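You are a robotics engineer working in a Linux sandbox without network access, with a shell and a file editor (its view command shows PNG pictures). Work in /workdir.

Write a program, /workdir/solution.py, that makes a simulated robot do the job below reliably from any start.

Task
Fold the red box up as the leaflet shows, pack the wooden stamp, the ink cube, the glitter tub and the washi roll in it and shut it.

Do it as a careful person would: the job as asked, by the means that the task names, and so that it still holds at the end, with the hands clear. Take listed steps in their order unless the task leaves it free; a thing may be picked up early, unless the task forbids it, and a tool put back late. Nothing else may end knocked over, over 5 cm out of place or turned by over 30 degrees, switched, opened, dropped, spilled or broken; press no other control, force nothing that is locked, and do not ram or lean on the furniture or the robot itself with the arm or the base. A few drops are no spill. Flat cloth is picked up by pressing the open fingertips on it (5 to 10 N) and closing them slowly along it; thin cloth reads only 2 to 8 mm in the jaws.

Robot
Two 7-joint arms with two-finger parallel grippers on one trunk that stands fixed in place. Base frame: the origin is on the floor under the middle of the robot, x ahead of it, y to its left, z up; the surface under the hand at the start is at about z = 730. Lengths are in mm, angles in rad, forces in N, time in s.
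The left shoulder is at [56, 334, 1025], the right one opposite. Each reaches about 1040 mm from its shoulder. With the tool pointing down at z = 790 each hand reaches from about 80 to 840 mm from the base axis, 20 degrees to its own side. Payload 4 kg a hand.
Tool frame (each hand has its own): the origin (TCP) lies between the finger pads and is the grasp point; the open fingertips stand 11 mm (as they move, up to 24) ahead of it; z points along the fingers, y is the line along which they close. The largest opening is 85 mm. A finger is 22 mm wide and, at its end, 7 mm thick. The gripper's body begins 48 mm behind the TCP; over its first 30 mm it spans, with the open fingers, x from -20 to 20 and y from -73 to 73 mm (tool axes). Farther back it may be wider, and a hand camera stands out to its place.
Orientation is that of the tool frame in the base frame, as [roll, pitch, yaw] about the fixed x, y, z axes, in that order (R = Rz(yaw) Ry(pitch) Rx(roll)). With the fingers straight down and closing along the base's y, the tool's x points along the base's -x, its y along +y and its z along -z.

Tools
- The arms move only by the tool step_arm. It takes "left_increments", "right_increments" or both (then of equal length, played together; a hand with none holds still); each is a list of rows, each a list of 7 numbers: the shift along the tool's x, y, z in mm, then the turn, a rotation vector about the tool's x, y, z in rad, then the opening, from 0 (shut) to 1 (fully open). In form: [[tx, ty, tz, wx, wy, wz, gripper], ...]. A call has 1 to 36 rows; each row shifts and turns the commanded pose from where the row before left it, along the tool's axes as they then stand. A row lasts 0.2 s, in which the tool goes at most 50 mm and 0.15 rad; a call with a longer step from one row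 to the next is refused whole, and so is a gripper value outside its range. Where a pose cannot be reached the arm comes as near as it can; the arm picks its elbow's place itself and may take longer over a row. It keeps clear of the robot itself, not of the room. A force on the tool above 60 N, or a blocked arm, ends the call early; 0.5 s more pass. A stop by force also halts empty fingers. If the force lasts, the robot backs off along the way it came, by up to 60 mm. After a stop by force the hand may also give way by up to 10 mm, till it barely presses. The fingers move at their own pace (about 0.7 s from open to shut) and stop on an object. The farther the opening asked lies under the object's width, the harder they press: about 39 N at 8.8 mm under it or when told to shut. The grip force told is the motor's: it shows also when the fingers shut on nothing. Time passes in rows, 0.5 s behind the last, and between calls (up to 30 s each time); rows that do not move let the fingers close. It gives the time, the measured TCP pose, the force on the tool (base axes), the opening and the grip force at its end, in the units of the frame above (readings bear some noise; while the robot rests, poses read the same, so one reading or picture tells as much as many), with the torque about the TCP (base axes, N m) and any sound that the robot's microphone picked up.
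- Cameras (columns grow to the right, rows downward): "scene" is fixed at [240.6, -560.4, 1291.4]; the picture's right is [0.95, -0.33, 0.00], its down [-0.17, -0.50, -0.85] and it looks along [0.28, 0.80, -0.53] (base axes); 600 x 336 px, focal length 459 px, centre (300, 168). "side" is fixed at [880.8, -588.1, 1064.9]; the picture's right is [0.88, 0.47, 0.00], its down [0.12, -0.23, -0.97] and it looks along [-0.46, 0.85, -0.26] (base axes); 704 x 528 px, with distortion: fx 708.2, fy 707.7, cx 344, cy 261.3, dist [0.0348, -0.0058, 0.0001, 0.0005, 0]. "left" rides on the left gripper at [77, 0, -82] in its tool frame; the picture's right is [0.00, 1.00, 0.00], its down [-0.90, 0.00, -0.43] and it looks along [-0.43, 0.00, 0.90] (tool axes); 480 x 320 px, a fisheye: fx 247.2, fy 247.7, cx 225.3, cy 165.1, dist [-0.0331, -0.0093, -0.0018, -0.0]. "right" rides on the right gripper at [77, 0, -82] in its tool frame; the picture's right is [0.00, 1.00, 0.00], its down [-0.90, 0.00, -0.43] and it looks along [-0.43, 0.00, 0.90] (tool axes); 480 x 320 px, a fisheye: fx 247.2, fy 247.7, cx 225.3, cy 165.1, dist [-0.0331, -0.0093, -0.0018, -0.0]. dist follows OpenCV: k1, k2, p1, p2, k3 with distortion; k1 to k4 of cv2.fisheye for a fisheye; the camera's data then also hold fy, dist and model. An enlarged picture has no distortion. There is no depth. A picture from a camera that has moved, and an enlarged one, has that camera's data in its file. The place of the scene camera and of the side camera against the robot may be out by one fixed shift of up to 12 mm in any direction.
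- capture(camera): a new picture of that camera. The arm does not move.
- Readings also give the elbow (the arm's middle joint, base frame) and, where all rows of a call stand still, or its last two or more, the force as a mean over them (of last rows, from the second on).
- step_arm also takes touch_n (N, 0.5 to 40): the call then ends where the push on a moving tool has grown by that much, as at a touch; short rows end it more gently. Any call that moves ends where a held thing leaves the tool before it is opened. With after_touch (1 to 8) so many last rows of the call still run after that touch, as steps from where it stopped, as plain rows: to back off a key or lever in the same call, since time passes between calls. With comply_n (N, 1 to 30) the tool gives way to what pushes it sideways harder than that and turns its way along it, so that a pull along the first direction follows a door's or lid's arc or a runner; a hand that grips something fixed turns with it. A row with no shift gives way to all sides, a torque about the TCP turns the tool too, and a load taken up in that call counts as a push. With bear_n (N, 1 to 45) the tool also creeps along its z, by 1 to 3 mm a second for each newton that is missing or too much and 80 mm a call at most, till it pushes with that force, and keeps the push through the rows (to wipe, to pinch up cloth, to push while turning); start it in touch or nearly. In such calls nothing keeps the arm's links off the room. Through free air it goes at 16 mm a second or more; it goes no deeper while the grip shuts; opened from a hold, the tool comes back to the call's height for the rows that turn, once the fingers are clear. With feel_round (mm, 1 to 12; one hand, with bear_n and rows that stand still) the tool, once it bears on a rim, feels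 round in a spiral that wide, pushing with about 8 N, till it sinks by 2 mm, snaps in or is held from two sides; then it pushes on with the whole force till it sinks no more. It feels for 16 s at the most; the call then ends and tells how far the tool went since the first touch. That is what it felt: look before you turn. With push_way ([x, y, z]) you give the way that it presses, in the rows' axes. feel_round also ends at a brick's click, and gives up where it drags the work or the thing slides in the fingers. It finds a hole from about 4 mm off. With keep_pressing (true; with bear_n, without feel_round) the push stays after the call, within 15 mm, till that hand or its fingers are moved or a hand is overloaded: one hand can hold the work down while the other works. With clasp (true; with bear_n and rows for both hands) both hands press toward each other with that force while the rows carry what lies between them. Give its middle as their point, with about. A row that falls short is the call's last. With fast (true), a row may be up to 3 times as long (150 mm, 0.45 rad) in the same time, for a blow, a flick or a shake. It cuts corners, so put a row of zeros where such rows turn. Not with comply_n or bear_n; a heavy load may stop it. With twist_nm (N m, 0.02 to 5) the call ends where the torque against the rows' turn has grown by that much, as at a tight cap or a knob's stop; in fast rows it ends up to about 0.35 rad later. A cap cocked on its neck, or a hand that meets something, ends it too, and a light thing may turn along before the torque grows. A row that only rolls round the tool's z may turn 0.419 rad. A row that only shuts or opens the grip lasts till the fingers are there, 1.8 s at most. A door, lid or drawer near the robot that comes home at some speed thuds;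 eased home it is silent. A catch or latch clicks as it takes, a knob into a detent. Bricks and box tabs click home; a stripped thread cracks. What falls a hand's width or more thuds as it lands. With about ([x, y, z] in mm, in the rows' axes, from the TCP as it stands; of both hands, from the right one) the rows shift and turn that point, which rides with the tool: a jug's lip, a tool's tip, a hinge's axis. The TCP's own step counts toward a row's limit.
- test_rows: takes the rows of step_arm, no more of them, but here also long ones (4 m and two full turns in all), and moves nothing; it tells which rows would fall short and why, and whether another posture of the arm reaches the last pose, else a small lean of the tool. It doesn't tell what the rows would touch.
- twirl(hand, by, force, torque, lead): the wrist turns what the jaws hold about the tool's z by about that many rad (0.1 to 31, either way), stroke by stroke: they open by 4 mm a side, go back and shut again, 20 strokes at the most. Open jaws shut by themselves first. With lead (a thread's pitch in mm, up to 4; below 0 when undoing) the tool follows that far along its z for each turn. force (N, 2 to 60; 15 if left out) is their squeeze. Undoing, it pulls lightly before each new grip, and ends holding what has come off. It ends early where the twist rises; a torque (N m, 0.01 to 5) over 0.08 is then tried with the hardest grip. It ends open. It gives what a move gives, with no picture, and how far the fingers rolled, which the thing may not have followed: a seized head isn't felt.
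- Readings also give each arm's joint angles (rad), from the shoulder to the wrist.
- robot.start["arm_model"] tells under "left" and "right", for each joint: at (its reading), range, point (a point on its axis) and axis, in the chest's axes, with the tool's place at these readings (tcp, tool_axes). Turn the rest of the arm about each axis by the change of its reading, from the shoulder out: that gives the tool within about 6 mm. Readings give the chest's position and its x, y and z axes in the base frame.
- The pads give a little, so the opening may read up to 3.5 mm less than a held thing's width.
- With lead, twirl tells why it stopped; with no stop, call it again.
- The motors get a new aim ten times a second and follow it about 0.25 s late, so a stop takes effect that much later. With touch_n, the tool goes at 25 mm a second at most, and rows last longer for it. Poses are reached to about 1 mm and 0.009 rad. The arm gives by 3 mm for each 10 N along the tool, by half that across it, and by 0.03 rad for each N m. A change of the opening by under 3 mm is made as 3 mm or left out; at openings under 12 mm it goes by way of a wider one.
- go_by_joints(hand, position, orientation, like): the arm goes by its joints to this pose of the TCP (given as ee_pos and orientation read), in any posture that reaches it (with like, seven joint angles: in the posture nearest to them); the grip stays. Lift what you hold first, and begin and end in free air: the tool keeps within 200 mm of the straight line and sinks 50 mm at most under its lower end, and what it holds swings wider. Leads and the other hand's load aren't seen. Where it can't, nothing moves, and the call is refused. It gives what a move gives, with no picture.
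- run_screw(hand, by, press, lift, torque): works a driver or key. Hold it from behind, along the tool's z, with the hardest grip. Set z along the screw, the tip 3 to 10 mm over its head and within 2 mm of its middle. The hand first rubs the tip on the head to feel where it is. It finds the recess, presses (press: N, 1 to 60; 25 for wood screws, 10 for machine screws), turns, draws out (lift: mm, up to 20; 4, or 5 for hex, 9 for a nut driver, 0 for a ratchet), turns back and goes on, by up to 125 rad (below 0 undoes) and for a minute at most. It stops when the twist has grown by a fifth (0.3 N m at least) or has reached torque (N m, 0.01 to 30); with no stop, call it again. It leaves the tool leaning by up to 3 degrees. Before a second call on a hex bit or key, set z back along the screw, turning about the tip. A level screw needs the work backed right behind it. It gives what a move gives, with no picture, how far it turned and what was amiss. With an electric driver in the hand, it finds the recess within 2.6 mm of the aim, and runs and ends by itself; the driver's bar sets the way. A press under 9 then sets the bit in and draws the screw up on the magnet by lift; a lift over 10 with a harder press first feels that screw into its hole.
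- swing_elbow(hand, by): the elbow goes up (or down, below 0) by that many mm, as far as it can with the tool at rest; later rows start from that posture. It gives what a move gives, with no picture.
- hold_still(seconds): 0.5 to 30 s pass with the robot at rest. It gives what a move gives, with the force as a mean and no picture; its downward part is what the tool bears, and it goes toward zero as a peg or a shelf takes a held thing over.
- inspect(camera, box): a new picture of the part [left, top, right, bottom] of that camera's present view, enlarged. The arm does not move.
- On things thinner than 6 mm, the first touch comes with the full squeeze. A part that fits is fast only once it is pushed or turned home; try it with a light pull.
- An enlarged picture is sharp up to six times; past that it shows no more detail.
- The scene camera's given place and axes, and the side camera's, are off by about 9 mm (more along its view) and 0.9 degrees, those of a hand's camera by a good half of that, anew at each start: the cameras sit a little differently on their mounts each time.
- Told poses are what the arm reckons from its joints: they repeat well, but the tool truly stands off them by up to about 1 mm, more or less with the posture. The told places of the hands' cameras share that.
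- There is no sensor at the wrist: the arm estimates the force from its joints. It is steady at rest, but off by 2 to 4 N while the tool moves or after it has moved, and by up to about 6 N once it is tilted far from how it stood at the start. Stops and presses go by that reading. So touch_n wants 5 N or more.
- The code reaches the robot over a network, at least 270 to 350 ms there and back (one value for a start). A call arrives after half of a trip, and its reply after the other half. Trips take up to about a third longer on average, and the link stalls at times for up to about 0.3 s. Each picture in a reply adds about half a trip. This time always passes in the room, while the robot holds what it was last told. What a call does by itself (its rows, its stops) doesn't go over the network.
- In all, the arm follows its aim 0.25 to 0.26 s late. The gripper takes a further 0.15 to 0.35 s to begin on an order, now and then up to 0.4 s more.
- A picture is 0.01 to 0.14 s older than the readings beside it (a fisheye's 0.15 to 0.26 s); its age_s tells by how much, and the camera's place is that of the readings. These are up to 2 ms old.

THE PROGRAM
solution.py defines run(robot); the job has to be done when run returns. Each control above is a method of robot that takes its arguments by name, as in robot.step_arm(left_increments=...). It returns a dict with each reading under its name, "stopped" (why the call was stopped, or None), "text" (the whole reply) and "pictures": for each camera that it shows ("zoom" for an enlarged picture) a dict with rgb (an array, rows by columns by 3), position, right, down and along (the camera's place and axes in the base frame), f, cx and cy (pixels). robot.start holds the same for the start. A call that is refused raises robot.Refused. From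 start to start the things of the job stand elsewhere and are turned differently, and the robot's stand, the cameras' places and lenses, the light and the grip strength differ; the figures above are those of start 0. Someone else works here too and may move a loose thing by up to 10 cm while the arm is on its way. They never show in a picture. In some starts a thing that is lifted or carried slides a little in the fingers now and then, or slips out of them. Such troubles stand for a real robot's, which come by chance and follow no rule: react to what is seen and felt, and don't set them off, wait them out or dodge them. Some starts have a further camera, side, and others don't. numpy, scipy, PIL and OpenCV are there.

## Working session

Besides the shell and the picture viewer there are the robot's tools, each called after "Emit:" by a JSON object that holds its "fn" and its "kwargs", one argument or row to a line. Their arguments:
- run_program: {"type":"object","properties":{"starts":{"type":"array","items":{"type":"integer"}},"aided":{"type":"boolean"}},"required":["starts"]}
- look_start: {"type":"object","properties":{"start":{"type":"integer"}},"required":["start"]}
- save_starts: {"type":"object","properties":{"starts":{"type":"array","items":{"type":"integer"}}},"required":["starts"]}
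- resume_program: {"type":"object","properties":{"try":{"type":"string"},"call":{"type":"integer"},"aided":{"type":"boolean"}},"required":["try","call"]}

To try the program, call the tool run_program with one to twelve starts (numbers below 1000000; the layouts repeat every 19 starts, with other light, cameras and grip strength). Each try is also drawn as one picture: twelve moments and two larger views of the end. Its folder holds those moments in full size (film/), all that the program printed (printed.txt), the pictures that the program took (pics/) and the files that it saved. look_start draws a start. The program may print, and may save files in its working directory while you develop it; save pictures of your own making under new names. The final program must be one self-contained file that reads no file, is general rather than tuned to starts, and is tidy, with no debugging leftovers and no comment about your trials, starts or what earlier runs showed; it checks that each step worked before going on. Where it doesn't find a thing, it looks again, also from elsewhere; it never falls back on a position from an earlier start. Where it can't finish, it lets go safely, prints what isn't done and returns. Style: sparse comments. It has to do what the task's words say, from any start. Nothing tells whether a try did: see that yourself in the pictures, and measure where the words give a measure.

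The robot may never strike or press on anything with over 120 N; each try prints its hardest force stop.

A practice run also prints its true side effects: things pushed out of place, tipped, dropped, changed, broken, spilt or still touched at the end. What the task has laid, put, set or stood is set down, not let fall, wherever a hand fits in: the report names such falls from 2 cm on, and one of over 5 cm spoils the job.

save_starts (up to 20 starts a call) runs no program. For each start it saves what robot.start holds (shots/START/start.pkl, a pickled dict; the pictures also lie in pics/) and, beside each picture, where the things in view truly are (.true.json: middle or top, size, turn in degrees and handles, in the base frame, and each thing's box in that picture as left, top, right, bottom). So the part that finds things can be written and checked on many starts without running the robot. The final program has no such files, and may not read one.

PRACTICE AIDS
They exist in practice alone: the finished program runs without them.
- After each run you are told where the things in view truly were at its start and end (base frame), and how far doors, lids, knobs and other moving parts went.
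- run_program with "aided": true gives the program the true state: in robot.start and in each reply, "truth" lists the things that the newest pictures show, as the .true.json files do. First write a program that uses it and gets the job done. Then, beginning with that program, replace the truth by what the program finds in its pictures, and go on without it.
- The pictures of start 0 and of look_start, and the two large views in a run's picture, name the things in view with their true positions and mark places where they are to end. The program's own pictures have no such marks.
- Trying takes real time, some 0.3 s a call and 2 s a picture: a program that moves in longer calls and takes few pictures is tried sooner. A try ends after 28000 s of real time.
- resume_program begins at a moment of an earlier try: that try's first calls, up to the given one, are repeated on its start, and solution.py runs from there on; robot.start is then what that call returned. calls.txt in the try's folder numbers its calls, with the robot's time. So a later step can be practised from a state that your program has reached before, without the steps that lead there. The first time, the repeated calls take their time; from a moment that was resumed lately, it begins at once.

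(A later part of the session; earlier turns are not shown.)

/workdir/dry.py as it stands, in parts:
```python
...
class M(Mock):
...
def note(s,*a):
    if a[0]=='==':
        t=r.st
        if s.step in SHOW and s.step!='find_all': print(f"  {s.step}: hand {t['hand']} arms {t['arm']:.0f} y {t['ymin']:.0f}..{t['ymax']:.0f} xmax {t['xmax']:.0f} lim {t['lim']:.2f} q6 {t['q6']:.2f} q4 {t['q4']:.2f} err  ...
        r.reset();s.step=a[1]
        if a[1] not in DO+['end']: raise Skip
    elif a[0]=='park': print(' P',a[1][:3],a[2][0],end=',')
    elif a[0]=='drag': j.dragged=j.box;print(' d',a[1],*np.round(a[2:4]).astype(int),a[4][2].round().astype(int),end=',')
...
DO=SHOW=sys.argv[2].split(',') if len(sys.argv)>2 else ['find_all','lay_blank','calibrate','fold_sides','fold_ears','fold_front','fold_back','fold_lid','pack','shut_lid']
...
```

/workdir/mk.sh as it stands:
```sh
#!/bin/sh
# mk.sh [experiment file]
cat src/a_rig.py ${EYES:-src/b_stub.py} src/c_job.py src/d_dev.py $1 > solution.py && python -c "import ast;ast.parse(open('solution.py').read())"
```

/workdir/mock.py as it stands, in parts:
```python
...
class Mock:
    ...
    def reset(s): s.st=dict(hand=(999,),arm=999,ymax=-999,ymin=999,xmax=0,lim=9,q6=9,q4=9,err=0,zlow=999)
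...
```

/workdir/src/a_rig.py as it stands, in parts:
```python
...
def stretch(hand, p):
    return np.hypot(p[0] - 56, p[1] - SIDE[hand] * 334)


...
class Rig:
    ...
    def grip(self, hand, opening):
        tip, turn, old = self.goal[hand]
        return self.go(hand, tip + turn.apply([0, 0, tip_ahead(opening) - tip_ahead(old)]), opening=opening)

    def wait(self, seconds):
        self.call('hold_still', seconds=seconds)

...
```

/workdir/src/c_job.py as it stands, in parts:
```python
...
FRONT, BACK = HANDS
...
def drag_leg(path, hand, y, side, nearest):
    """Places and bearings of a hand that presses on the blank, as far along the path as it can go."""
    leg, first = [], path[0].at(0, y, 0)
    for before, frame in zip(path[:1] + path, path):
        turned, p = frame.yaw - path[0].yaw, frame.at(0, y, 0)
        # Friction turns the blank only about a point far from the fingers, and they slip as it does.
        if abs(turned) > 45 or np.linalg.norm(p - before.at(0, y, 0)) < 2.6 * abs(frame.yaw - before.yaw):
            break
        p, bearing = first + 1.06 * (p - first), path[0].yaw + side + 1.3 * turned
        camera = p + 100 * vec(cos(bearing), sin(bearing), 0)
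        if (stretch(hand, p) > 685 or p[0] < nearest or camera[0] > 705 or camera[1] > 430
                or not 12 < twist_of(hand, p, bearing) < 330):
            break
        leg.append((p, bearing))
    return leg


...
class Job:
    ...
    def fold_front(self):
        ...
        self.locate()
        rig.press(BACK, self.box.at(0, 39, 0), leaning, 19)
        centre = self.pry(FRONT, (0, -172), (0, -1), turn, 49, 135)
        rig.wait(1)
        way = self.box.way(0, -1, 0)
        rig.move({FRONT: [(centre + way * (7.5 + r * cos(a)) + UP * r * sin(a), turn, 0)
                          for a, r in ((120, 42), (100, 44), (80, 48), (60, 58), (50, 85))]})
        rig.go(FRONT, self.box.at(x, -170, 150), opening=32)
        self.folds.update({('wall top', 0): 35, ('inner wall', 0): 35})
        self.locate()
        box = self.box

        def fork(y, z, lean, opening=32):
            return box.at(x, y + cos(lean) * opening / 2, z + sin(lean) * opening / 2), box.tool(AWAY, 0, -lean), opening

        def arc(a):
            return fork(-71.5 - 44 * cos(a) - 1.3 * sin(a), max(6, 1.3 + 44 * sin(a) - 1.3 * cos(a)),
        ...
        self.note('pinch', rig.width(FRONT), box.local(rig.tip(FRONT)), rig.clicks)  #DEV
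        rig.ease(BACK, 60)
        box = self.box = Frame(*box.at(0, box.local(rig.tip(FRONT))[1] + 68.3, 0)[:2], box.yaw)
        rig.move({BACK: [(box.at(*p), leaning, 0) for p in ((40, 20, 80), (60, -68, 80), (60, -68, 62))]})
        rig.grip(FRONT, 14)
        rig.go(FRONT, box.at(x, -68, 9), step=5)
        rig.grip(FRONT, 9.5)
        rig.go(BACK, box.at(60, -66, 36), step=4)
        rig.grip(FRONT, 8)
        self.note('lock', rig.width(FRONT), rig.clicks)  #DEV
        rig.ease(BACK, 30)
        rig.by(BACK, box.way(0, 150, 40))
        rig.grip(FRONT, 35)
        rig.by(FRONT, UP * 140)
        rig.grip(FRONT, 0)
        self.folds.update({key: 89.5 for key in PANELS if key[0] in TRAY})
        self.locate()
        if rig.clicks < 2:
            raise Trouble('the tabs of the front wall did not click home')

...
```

```bash
cd /workdir && cat mock.py | head -90; ./mk.sh && for s in 0 1; do python dry.py "[9,14,17,0,6,11]" find_all,lay_blank $s; done
```

```text
import pickle,sys,copy
import numpy as np
from scipy.spatial.transform import Rotation as Rot
from lib import Arm,reach,A
def parts(w):
    # boxes in tool frame about the TCP: (x0,x1,yhalf,d0,d1) d measured back from the closed tip
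    k=w/2;t=23.6-reach(w)
    return [(-11,11,13+k,t,45+t),(-20,20,33+k*.9,45+t,60+t),(-20,20,48+k*.55,60+t,75+t),(-20,20,62+k*.25,75,105),(-56,-36,15,110,165),(60,102,15,100,145),(36,80,12,130,150),(38,80,47,165,205)]
NAMES=['finger','link1','link2','link3','block','cam','bracket','module','body','wrist','forearm','upper']
def pts(w):
    P=[];N=[]
    for i,(a,b,y,d0,d1) in enumerate(parts(w)):
        G=np.stack(np.meshgrid(np.linspace(a,b,4),np.linspace(-y,y,7),23.6-np.linspace(d0,d1,4)),-1).reshape(-1,3);P.append(G);N+=[i]*len(G)
    for i,(r,d0,d1) in enumerate(((38,79,165),(42,165,333))):
        th=np.linspace(0,2*np.pi,16,endpoint=False)
        for d in np.linspace(d0,d1,6): P.append(np.c_[r*np.cos(th),r*np.sin(th),0*th+23.6-d]);N+=[8+i]*16
    return np.concatenate(P),A(N)
def seg(X,a,b):
    t=np.clip((X-a)@(b-a)/((b-a)@(b-a)),0,1);return np.linalg.norm(X-a-t[:,None]*(b-a),axis=1)
def sdf(X,p,R,P,w):
    L=(X-p)@R;D=[]
    for a,b,y,d0,d1 in parts(w):
        q=abs(L-[(a+b)/2,0,23.6-(d0+d1)/2])-[(b-a)/2,y,(d1-d0)/2];D.append(np.linalg.norm(np.maximum(q,0),axis=1)+np.minimum(q.max(1),0))
    for r,d0,d1 in ((38,79,165),(42,165,333)):
        q=np.c_[np.hypot(L[:,0],L[:,1])-r,abs(L[:,2]-23.6+(d0+d1)/2)-(d1-d0)/2];D.append(np.linalg.norm(np.maximum(q,0),axis=1)+np.minimum(q.max(1),0))
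    D.append(seg(X,P[5],P[3])-46);D.append(seg(X,P[3],P[1])-50)
    return A(D)
class Mock:
    class Refused(Exception): pass
    mock=True
    def __init__(s,k=2):
        s.start=pickle.load(open(f'shots/{k}/start.pkl','rb'));s.arm={h:Arm(s.start,h) for h in ('left','right')}
        s.q={h:A(s.start[h+'_joint angles']) for h in s.arm};s.w={h:85. for h in s.arm};s.t=0;s.cmd={h:s.arm[h].fk(s.q[h])[:2] for h in s.arm};s.reset();s.start.update(s.reply())
    def reset(s): s.st=dict(hand=(999,),arm=999,ymax=-999,ymin=999,xmax=0,lim=9,q6=9,q4=9,err=0,zlow=999)
    def report(s,tag):
        t=s.st;print(f"  [{tag}] hand {t['hand']} arms {t['arm']:.0f} y {t['ymin']:.0f}..{t['ymax']:.0f} xmax {t['xmax']:.0f} zlow {t['zlow']:.0f} lim {t['lim']:.2f} |q6| {t['q6']:.2f} q4 {t['q4']:.2f} err {t['err']:.1f}",*[(np.round(s.q[h],2).tolist(),np.round(s.arm[h].fk(s.q[h])[2][3]).astype(int).tolist()) for h in s.arm]);s.reset()
    def check(s):
        F={h:s.arm[h].fk(s.q[h]) for h in s.arm};t=s.st
        for h,o in (('left','right'),('right','left')):
            X,N=pts(s.w[h]);X=X@F[h][1].T+F[h][0];D=sdf(X,*F[o][:3],s.w[o]);i,j=np.unravel_index(D.argmin(),D.shape)
            if D[i,j]<t['hand'][0]: t['hand']=(int(D[i,j]),h[0]+NAMES[N[j]],o[0]+NAMES[i])
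            P=F[h][2];Y=np.r_[np.linspace(P[5],P[3],12),np.linspace(P[3],P[1],12)];Q=F[o][2]
            t['arm']=min(t['arm'],seg(Y,Q[5],Q[3]).min()-92,seg(Y,Q[3],Q[1]).min()-96)
            t['ymax']=max(t['ymax'],X[:,1].max(),P[3][1]+55,P[5][1]+50);t['ymin']=min(t['ymin'],X[:,1].min(),P[3][1]-55,P[5][1]-50);t['xmax']=max(t['xmax'],X[:,0].max())
            t['zlow']=min(t['zlow'],X[N>0,2].min()-730)
            t['lim']=min(t['lim'],(s.arm[h].lim[:,1]-s.q[h]).min(),(s.q[h]-s.arm[h].lim[:,0]).min());t['q6']=min(t['q6'],abs(s.q[h][5]));t['q4']=min(t['q4'],s.q[h][3])
    def reply(s):
        r=dict(clock=s.t,text='',stopped=None)
        for h in s.arm:
            p,R,P,_=s.arm[h].fk(s.q[h]);r.update({h+'_ee_pos':p,h+'_orientation':Rot.from_matrix(R).as_euler('xyz'),h+'_contact_force':np.zeros(3),h+'_grip_width':s.w[h],h+'_joint angles':s.q[h],h+'_elbow':P[3],h+'_grip_force':0})
        return r
    def step_arm(s,**kw):
        rows={h:kw[h+'_increments'] for h in s.arm if h+'_increments' in kw}
        for i in range(len(next(iter(rows.values())))):
            for h,v in rows.items():
                p,R=s.cmd[h];r=A(v[i]);p=p+R@r[:3];R=R@Rot.from_rotvec(r[3:6]).as_matrix();s.cmd[h]=p,R;s.w[h]=r[6]*85
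                assert np.linalg.norm(r[:3])<=50 and np.linalg.norm(r[3:6])<=.15
                a=s.arm[h];p0,R0=a.fk(s.q[h])[:2];rv=Rot.from_matrix(R0.T@R).as_rotvec()
                if np.linalg.norm(p-p0)+np.linalg.norm(rv)>1e-3:
                    for t in (.33,.66,1): s.q[h]=a.step(s.q[h],p0+(p-p0)*t,R0@Rot.from_rotvec(rv*t).as_matrix(),n=2)
                s.st['err']=max(s.st['err'],np.linalg.norm(a.fk(s.q[h])[0]-p))
            s.check();s.t+=.2
        s.t+=.9;return s.reply()
    def go_by_joints(s,hand,position,orientation,like):
        R=Rot.from_euler('xyz',orientation).as_matrix();a=s.arm[hand];q=a.follow(A(like,float),A(position),R)
        for _ in range(60):
            n=np.linalg.svd(a.fk(q)[3])[2][-1];q=a.step(q+n*(n@(A(like)-q))*.5,A(position),R,n=2)
        q0=s.q[hand]
        for t in np.linspace(0,1,12): s.q[hand]=q0+(q-q0)*t;s.check()
        s.cmd[hand]=A(position),R;s.t+=5;return s.reply()
    def hold_still(s,seconds): s.t+=seconds;return s.reply()
9  P woo r, P was l, d r -147 90 67, d r -147 -90 111, d r -147 -90 158, d r 272 90 180,  lay_blank: hand (85, 'llink3', 'rcam') arms 167 y -430..405 xmax 723 lim 0.06 q6 0.01 q4 0.95 err 0.0 t 153
14  P ink l, P woo r, d l 272 -90 -62, d r 272 -110 -110, d r 272 90 -152, d l -147 90 -180, d r 272 90 -180,  lay_blank: hand (89, 'lmodule', 'rlink1') arms 182 y -426..423 xmax 725 lim 0.04 q6 0.25 q4 0.61 err 0.0 t 191
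17  P ink l, P was l, d r -147 90 56, d r -147 -90 98, d r -147 -90 138, d r 272 90 180, d r 272 90 180,  lay_blank: hand (155, 'llink3', 'rmodule') arms 222 y -455..402 xmax 707 lim -0.07 q6 0.01 q4 0.97 err 0.0 t 163
0  P ink r, P woo r, P was r, d l -147 90 180, d r 272 90 180,  lay_blank: hand (189, 'llink1', 'rmodule') arms 267 y -487..405 xmax 719 lim 0.14 q6 0.42 q4 0.83 err 0.0 t 141
6  P ink l, P was l, P woo l, d l -147 90 180, d r 272 90 180,  lay_blank: hand (208, 'lcam', 'rlink3') arms 295 y -422..428 xmax 727 lim 0.20 q6 0.36 q4 0.61 err 0.0 t 130
11  P woo r, d r 272 90 -180,  lay_blank: hand (270, 'llink3', 'rlink3') arms 328 y -427..405 xmax 740 lim 0.08 q6 0.41 q4 1.07 err 0.0 t 58
9  P woo r, P was l, d r -147 90 67, d r -147 -90 110, d r -147 -90 158, d r 272 90 180,  lay_blank: hand (87, 'llink3', 'rcam') arms 169 y -421..405 xmax 723 lim 0.07 q6 0.03 q4 0.96 err 0.0 t 153
14  P ink l, P woo r, d l 272 -90 -62, d r 272 -110 -105, d r 272 -90 -146, d l -147 90 -180, d r 272 90 -180,  lay_blank: hand (89, 'lmodule', 'rlink1') arms 182 y -422..423 xmax 725 lim 0.04 q6 0.25 q4 0.61 err 0.0 t 191
17  P ink l, P was l, d r -147 90 56, d r -147 -90 98, d r -147 70 124, P woo l, d r 272 -90 170, d r 272 90 180,  lay_blank: hand (214, 'llink3', 'rlink3') arms 273 y -470..402 xmax 718 lim -0.09 q6 0.01 q4 0.81 err 0.0 t 199
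0  P ink r, P woo r, P was r, d l -147 90 180,  lay_blank: hand (189, 'llink1', 'rmodule') arms 267 y -487..405 xmax 719 lim 0.14 q6 0.46 q4 0.83 err 0.0 t 119
6  P ink l, P was l, P woo l, d l -147 90 180,  lay_blank: hand (208, 'lcam', 'rlink3') arms 295 y -405..428 xmax 727 lim 0.20 q6 0.44 q4 0.61 err 0.0 t 108
11  P woo r, d r 272 90 -180, d r 272 90 -180,  lay_blank: hand (270, 'llink3', 'rlink3') arms 328 y -427..405 xmax 740 lim 0.08 q6 0.41 q4 1.07 err 0.0 t 75
```

```bash
cd /workdir && cat > v/dbg.py <<'EOF'
import sys
sys.argv=['dry.py','[]','find_all,lay_blank',sys.argv[1]]
exec(open('dry.py').read())
J=G['Job'];_d=J.drag
def d(s):
    p,h,leg=G['drag_plan'](s.box,s.bench,s.nearest)
    r.reset();_e=G['Rig'].ease
    def e(rig,hand,rise=0):
        print('   ',h,'start',leg[0][0][:2].round(),'tw %.0f st %.0f'%(G['twist_of'](h,*leg[0]),G['stretch'](h,leg[0][0])),'end',leg[-1][0][:2].round(),'tw %.0f st %.0f'%(G['twist_of'](h,*leg[-1]),G['stretch'](h,leg[-1][0])),np.round(r.q[h],2).tolist(),'lim %.2f q6 %.2f'%(r.st['lim'],r.st['q6']));_e(rig,hand,rise)
    G['Rig'].ease=e;_d(s);G['Rig'].ease=_e
J.drag=d
for k in [9,14,17]:
    print(k);r=M(k);j=J(r);print(r.arm['right'].lim.round(2).tolist()) if k==9 else 0
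    for n in DO: j.note('==',n);getattr(j,n)()
EOF
PYTHONPATH=. python v/dbg.py 1
```

```text
Traceback (most recent call last):
  File "/workdir/v/dbg.py", line 3, in <module>
    exec(open('dry.py').read())
    ~~~~^^^^^^^^^^^^^^^^^^^^^^^
  File "<string>", line 2, in <module>
  File "/workdir/mock.py", line 4, in <module>
    from lib import Arm,reach,A
  File "/workdir/lib.py", line 1, in <module>
    import numpy as np, json, cv2, re
ModuleNotFoundError: No module named 'cv2'
```

```bash
cd /workdir && PYTHONPATH=.:$PYTHONPATH python v/dbg.py 1
```

```text
9
[[-3.05, 3.05], [-2.2, 2.2], [-3.05, 3.05], [0.03, 2.53], [-3.05, 3.05], [-2.04, 2.04], [-3.05, 3.05]]
 P woo r, P was l, d r -147 90 67,    right start [ 464. -150.] tw 88 st 448 end [ 594. -179.] tw 26 st 560 [0.12, 0.97, -0.29, 1.43, 0.33, 0.79, 2.44] lim 0.25 q6 0.45
 d r -147 -90 110,    right start [ 596. -163.] tw 218 st 566 end [589. -23.] tw 178 st 618 [0.43, 1.06, -0.21, 1.18, 0.23, 0.93, -0.11] lim 0.25 q6 0.74
 d r -147 -90 158,    right start [577. -16.] tw 189 st 611 end [471.  93.] tw 145 st 595 [0.69, 1.02, -0.22, 1.29, 0.25, 0.86, 0.44] lim 0.25 q6 0.86
 d r 272 90 180,    right start [ 324. -298.] tw 298 st 270 end [ 468. -318.] tw 266 st 412 [-0.07, 0.76, -0.13, 1.98, 0.23, 0.42, -1.7] lim 0.07 q6 0.03
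14
 P ink l, P woo r, d l 272 -90 -62,    left start [458. 366.] tw 64 st 403 end [600. -21.] tw 48 st 650 [0.52, 1.13, -0.13, 0.99, 0.14, 1.03, 2.22] lim 0.25 q6 0.38
 d r 272 -110 -105,    right start [589. -13.] tw 26 st 622 end [ 611. -166.] tw 64 st 580 [0.39, 0.97, 0.2, 1.38, -0.23, 0.81, 2.2] lim 0.25 q6 0.81
 d r 272 -90 -146,    right start [ 617. -164.] tw 34 st 586 end [ 515. -287.] tw 74 st 461 [0.21, 0.8, 0.18, 1.84, -0.27, 0.52, 2.11] lim 0.25 q6 0.52
 d l -147 90 -180,    left start [283.  65.] tw 174 st 352 end [471. 104.] tw 109 st 474 [0.32, 0.85, -0.27, 1.76, 0.38, 0.58, 0.92] lim 0.25 q6 0.25
 d r 272 90 -180,    right start [ 482. -302.] tw 270 st 427 end [ 459. -318.] tw 274 st 403 [0.03, 0.74, 0.01, 2.04, -0.02, 0.37, -1.59] lim 0.25 q6 0.37
17
 P ink l, P was l, d r -147 90 56,    right start [ 406. -167.] tw 101 st 388 end [ 576. -217.] tw 35 st 533 [0.04, 0.94, -0.31, 1.54, 0.38, 0.73, 2.24] lim 0.25 q6 0.33
 d r -147 -90 98,    right start [ 566. -209.] tw 227 st 525 end [602. -64.] tw 186 st 609 [0.35, 1.05, -0.22, 1.21, 0.24, 0.91, -0.26] lim 0.25 q6 0.67
 d r -147 70 124,    right start [626. -89.] tw 38 st 620 end [564.  19.] tw 12 st 619 [0.55, 1.05, -0.13, 1.18, 0.15, 0.92, 2.83] lim 0.22 q6 0.86
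 P woo l, d r 272 -90 170,    right start [ 248. -225.] tw 173 st 220 end [ 427. -319.] tw 89 st 371 [-0.21, 0.75, -0.33, 2.11, 0.64, 0.38, 0.99] lim -0.09 q6 0.01
 d r 272 90 180,    right start [ 419. -331.] tw 279 st 363 end [ 462. -316.] tw 270 st 407 [0.0, 0.75, -0.04, 2.0, 0.08, 0.4, -1.63] lim 0.25 q6 0.28
```

```bash
cd /workdir && python - <<'EOF'
import re
s=open('src/c_job.py').read()
s=s.replace("if (stretch(hand, p) > 685 or p[0] < nearest","if (not 310 < stretch(hand, p) < 685 or p[0] < nearest")
open('src/c_job.py','w').write(s)
EOF
./mk.sh && for s in 0 1 2 3; do python dry.py "[9,14,17]" find_all,lay_blank $s; done; python dry.py "range(19)" find_all,lay_blank 5 | cut -c1-230
```

```text
9  P woo r, P was l, d r -147 90 67, d r -147 -90 111, d r -147 -90 158, d l -147 90 180,  lay_blank: hand (85, 'llink3', 'rcam') arms 167 y -405..405 xmax 723 lim 0.25 q6 0.42 q4 0.95 err 0.0 t 158
14  P ink l, P woo r, d l 272 -90 -62, d r 272 -110 -110, d r 272 90 -152, d l -147 90 -180, d r 272 90 -180,  lay_blank: hand (89, 'lmodule', 'rlink1') arms 182 y -426..423 xmax 725 lim 0.04 q6 0.25 q4 0.61 err 0.0 t 191
17  P ink l, P was l, d r -147 90 56, d r -147 -90 98, d r -147 -90 138, d l -147 90 180, d r 272 90 180,  lay_blank: hand (155, 'llink3', 'rmodule') arms 222 y -420..405 xmax 707 lim 0.25 q6 0.33 q4 0.97 err 0.0 t 173
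9  P woo r, P was l, d r -147 90 67, d r -147 -90 110, d r -147 -90 158, d l -147 90 180,  lay_blank: hand (87, 'llink3', 'rcam') arms 169 y -405..405 xmax 723 lim 0.25 q6 0.42 q4 0.96 err 0.0 t 158
14  P ink l, P woo r, d l 272 -90 -62, d r 272 -110 -105, d r 272 -90 -146, d l -147 90 -180, d r 272 90 -180,  lay_blank: hand (89, 'lmodule', 'rlink1') arms 182 y -422..423 xmax 725 lim 0.04 q6 0.25 q4 0.61 err 0.0 t 191
17  P ink l, P was l, d r -147 90 56, d r -147 -90 98, d r -147 70 124, P woo l, d l -147 90 170, d r 272 90 180,  lay_blank: hand (214, 'llink3', 'rlink3') arms 273 y -434..405 xmax 718 lim 0.20 q6 0.28 q4 0.81 err 0.0 t 199
9  P woo r, P was l, d r -147 90 67, d r -147 -90 105, d r -147 -90 151, d l -147 90 180,  lay_blank: hand (105, 'llink3', 'rmodule') arms 185 y -405..405 xmax 723 lim 0.25 q6 0.42 q4 0.97 err 0.0 t 158
14  P ink l, P woo r, d l 272 -90 -62, d r 272 -110 -100, d r 272 -90 -145, d l -147 90 -180,  lay_blank: hand (89, 'lmodule', 'rlink1') arms 182 y -405..423 xmax 725 lim 0.04 q6 0.27 q4 0.61 err 0.0 t 170
17  P ink l, P was l, d r -147 90 56, d r -147 -90 109, d r -147 -90 140, d l -147 90 180,  lay_blank: hand (149, 'llink3', 'rmodule') arms 217 y -405..402 xmax 707 lim 0.25 q6 0.33 q4 0.95 err 0.0 t 152
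9  P woo r, P was l, d r -147 90 67, d r -147 70 110, d r -147 -90 151, d l -147 90 180, d r 272 90 180,  lay_blank: hand (106, 'llink3', 'rmodule') arms 186 y -420..405 xmax 723 lim 0.25 q6 0.37 q4 0.96 err 0.0 t 182
14  P ink l, P woo r, d l 272 -90 -62, d r 272 -110 -104, d r 272 -90 -145, d l -147 90 -180, d r 272 90 -180,  lay_blank: hand (89, 'lmodule', 'rlink1') arms 182 y -421..423 xmax 725 lim 0.04 q6 0.27 q4 0.61 err 0.0 t 191
17  P ink l, P was l, d r -147 90 56, d r -147 -90 102, d r -147 -90 146, d l -147 90 180, d l -147 90 180,  lay_blank: hand (123, 'llink3', 'rmodule') arms 199 y -405..402 xmax 707 lim 0.25 q6 0.33 q4 0.96 err 0.0 t 169
0  P ink r, P woo r, P was r, d l -147 90 180, d r 272 90 180,  lay_blank: hand (189, 'llink1', 'rmodule') arms 267 y -487..405 xmax 719 lim 0.14 q6 0.41 q4 0.83 err 0.0 t 141
1  d r 272 90 180,  lay_blank: hand (270, 'llink3', 'rlink3') arms 328 y -436..405 xmax 588 lim 0.25 q6 0.40 q4 1.37 err 0.0 t 35
2  d r 272 90 180, d r 272 90 180,  lay_blank: hand (270, 'llink3', 'rlink3') arms 328 y -428..405 xmax 594 lim 0.25 q6 0.39 q4 1.37 err 0.0 t 48
3  d l -147 90 -180, d r 272 90 -180,  lay_blank: hand (252, 'lcam', 'rlink3') arms 328 y -420..405 xmax 588 lim 0.25 q6 0.22 q4 1.37 err 0.0 t 55
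4  P ink l, d r 272 -90 -180,  lay_blank: hand (270, 'llink3', 'rlink3') arms 328 y -405..401 xmax 750 lim 0.25 q6 0.45 q4 0.93 err 0.0 t 63
5  P woo r, d l -147 90 180, d r 272 90 180,  lay_blank: hand (266, 'lcam', 'rlink3') arms 328 y -422..405 xmax 712 lim 0.25 q6 0.41 q4 0.97 err 0.0 t 87
6  P ink l, P was l, P woo l, d l -147 90 180, d r 272 90 180,  lay_blank: hand (208, 'lcam', 'rlink3') arms 295 y -419..428 xmax 727 lim 0.20 q6 0.33 q4 0.61 err 0.0 t 129
7  d l -147 90 -180, d r 272 90 -180,  lay_blank: hand (256, 'lcam', 'rlink3') arms 328 y -431..405 xmax 588 lim 0.25 q6 0.27 q4 1.37 err 0.0 t 53
8  P woo l, d r 272 90 -180, d r 272 90 -180,  lay_blank: hand (270, 'llink3', 'rlink3') arms 328 y -431..403 xmax 732 lim 0.25 q6 0.28 q4 0.75 err 0.0 t 81
9  P woo r, P was l, d r -147 90 67, d r -147 -90 115, d r -147 -90 150, d l -147 90 180, d r 272 90 180,  lay_blank: hand (109, 'llink3', 'rmodule') arms 188 y -423..405 xmax 723 lim 0.25 q6 0.37 q4 0.94 err 0.0 t 179
10  d r 272 -90 180, d r 272 90 180,  lay_blank: hand (212, 'llink3', 'rcam') arms 301 y -460..405 xmax 588 lim 0.25 q6 0.28 q4 1.37 err 0.0 t 53
11  P woo r, d r 272 90 -180,  lay_blank: hand (270, 'llink3', 'rlink3') arms 328 y -427..405 xmax 740 lim 0.08 q6 0.41 q4 1.07 err 0.0 t 58
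12  P woo r, P was l, d l -147 90 -180,  lay_blank: hand (255, 'lcam', 'rlink3') arms 328 y -403..405 xmax 718 lim 0.10 q6 0.22 q4 0.66 err 0.0 t 87
13  P woo r, d r 272 90 180,  lay_blank: hand (270, 'llink3', 'rlink3') arms 328 y -426..405 xmax 695 lim 0.25 q6 0.37 q4 1.07 err 0.0 t 56
14  P ink l, P woo r, d l 272 -90 -62, d r 272 -110 -109, d r 272 90 -156, d l -147 90 -180,  lay_blank: hand (89, 'lmodule', 'rlink1') arms 182 y -410..423 xmax 725 lim 0.04 q6 0.26 q4 0.61 err 0.0 t 169
15  P gli l, d l -147 90 -180, d r 272 90 -180,  lay_blank: hand (244, 'lcam', 'rlink3') arms 328 y -424..417 xmax 689 lim 0.25 q6 0.29 q4 1.15 err 0.0 t 82
16  P was l, P ink l, d l -147 90 -180,  lay_blank: hand (228, 'lmodule', 'rlink3') arms 310 y -405..362 xmax 716 lim 0.25 q6 0.24 q4 0.56 err 0.0 t 81
17  P ink l, P was l, d r -147 90 56, d r -147 -90 93, d r -147 -70 134, P woo l, d l -147 90 166, d r 272 90 180,  lay_blank: hand (159, 'llink3', 'rmodule') arms 236 y -422..405 xmax 718 lim 0.25 q6 0.22 q4 0.81 err 0.0 t 198
18  P woo r, P ink r, P was r, P gli r, d l -147 90 180, d r 272 90 180,  lay_blank: hand (222, 'llink3', 'rmodule') arms 291 y -487..405 xmax 710 lim 0.05 q6 0.32 q4 0.74 err 0.0 t 168
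```

```bash
cd /workdir && python - <<'EOF'
s=open('src/c_job.py').read()
s=s.replace("""        rig.grip(FRONT, 8)
        self.note('lock'""","""        rig.grip(FRONT, 8)
        self.peek()  #DEV
        rig.wait(3)
        self.note('lock'""")
s=s.replace("self.folds.update({('wall top', 0): 35, ('inner wall', 0): 35})","self.folds.update({('wall top', 0): 6, ('inner wall', 0): 70})")
open('src/c_job.py','w').write(s)
EOF
./mk.sh
```

```text
(no output)
```

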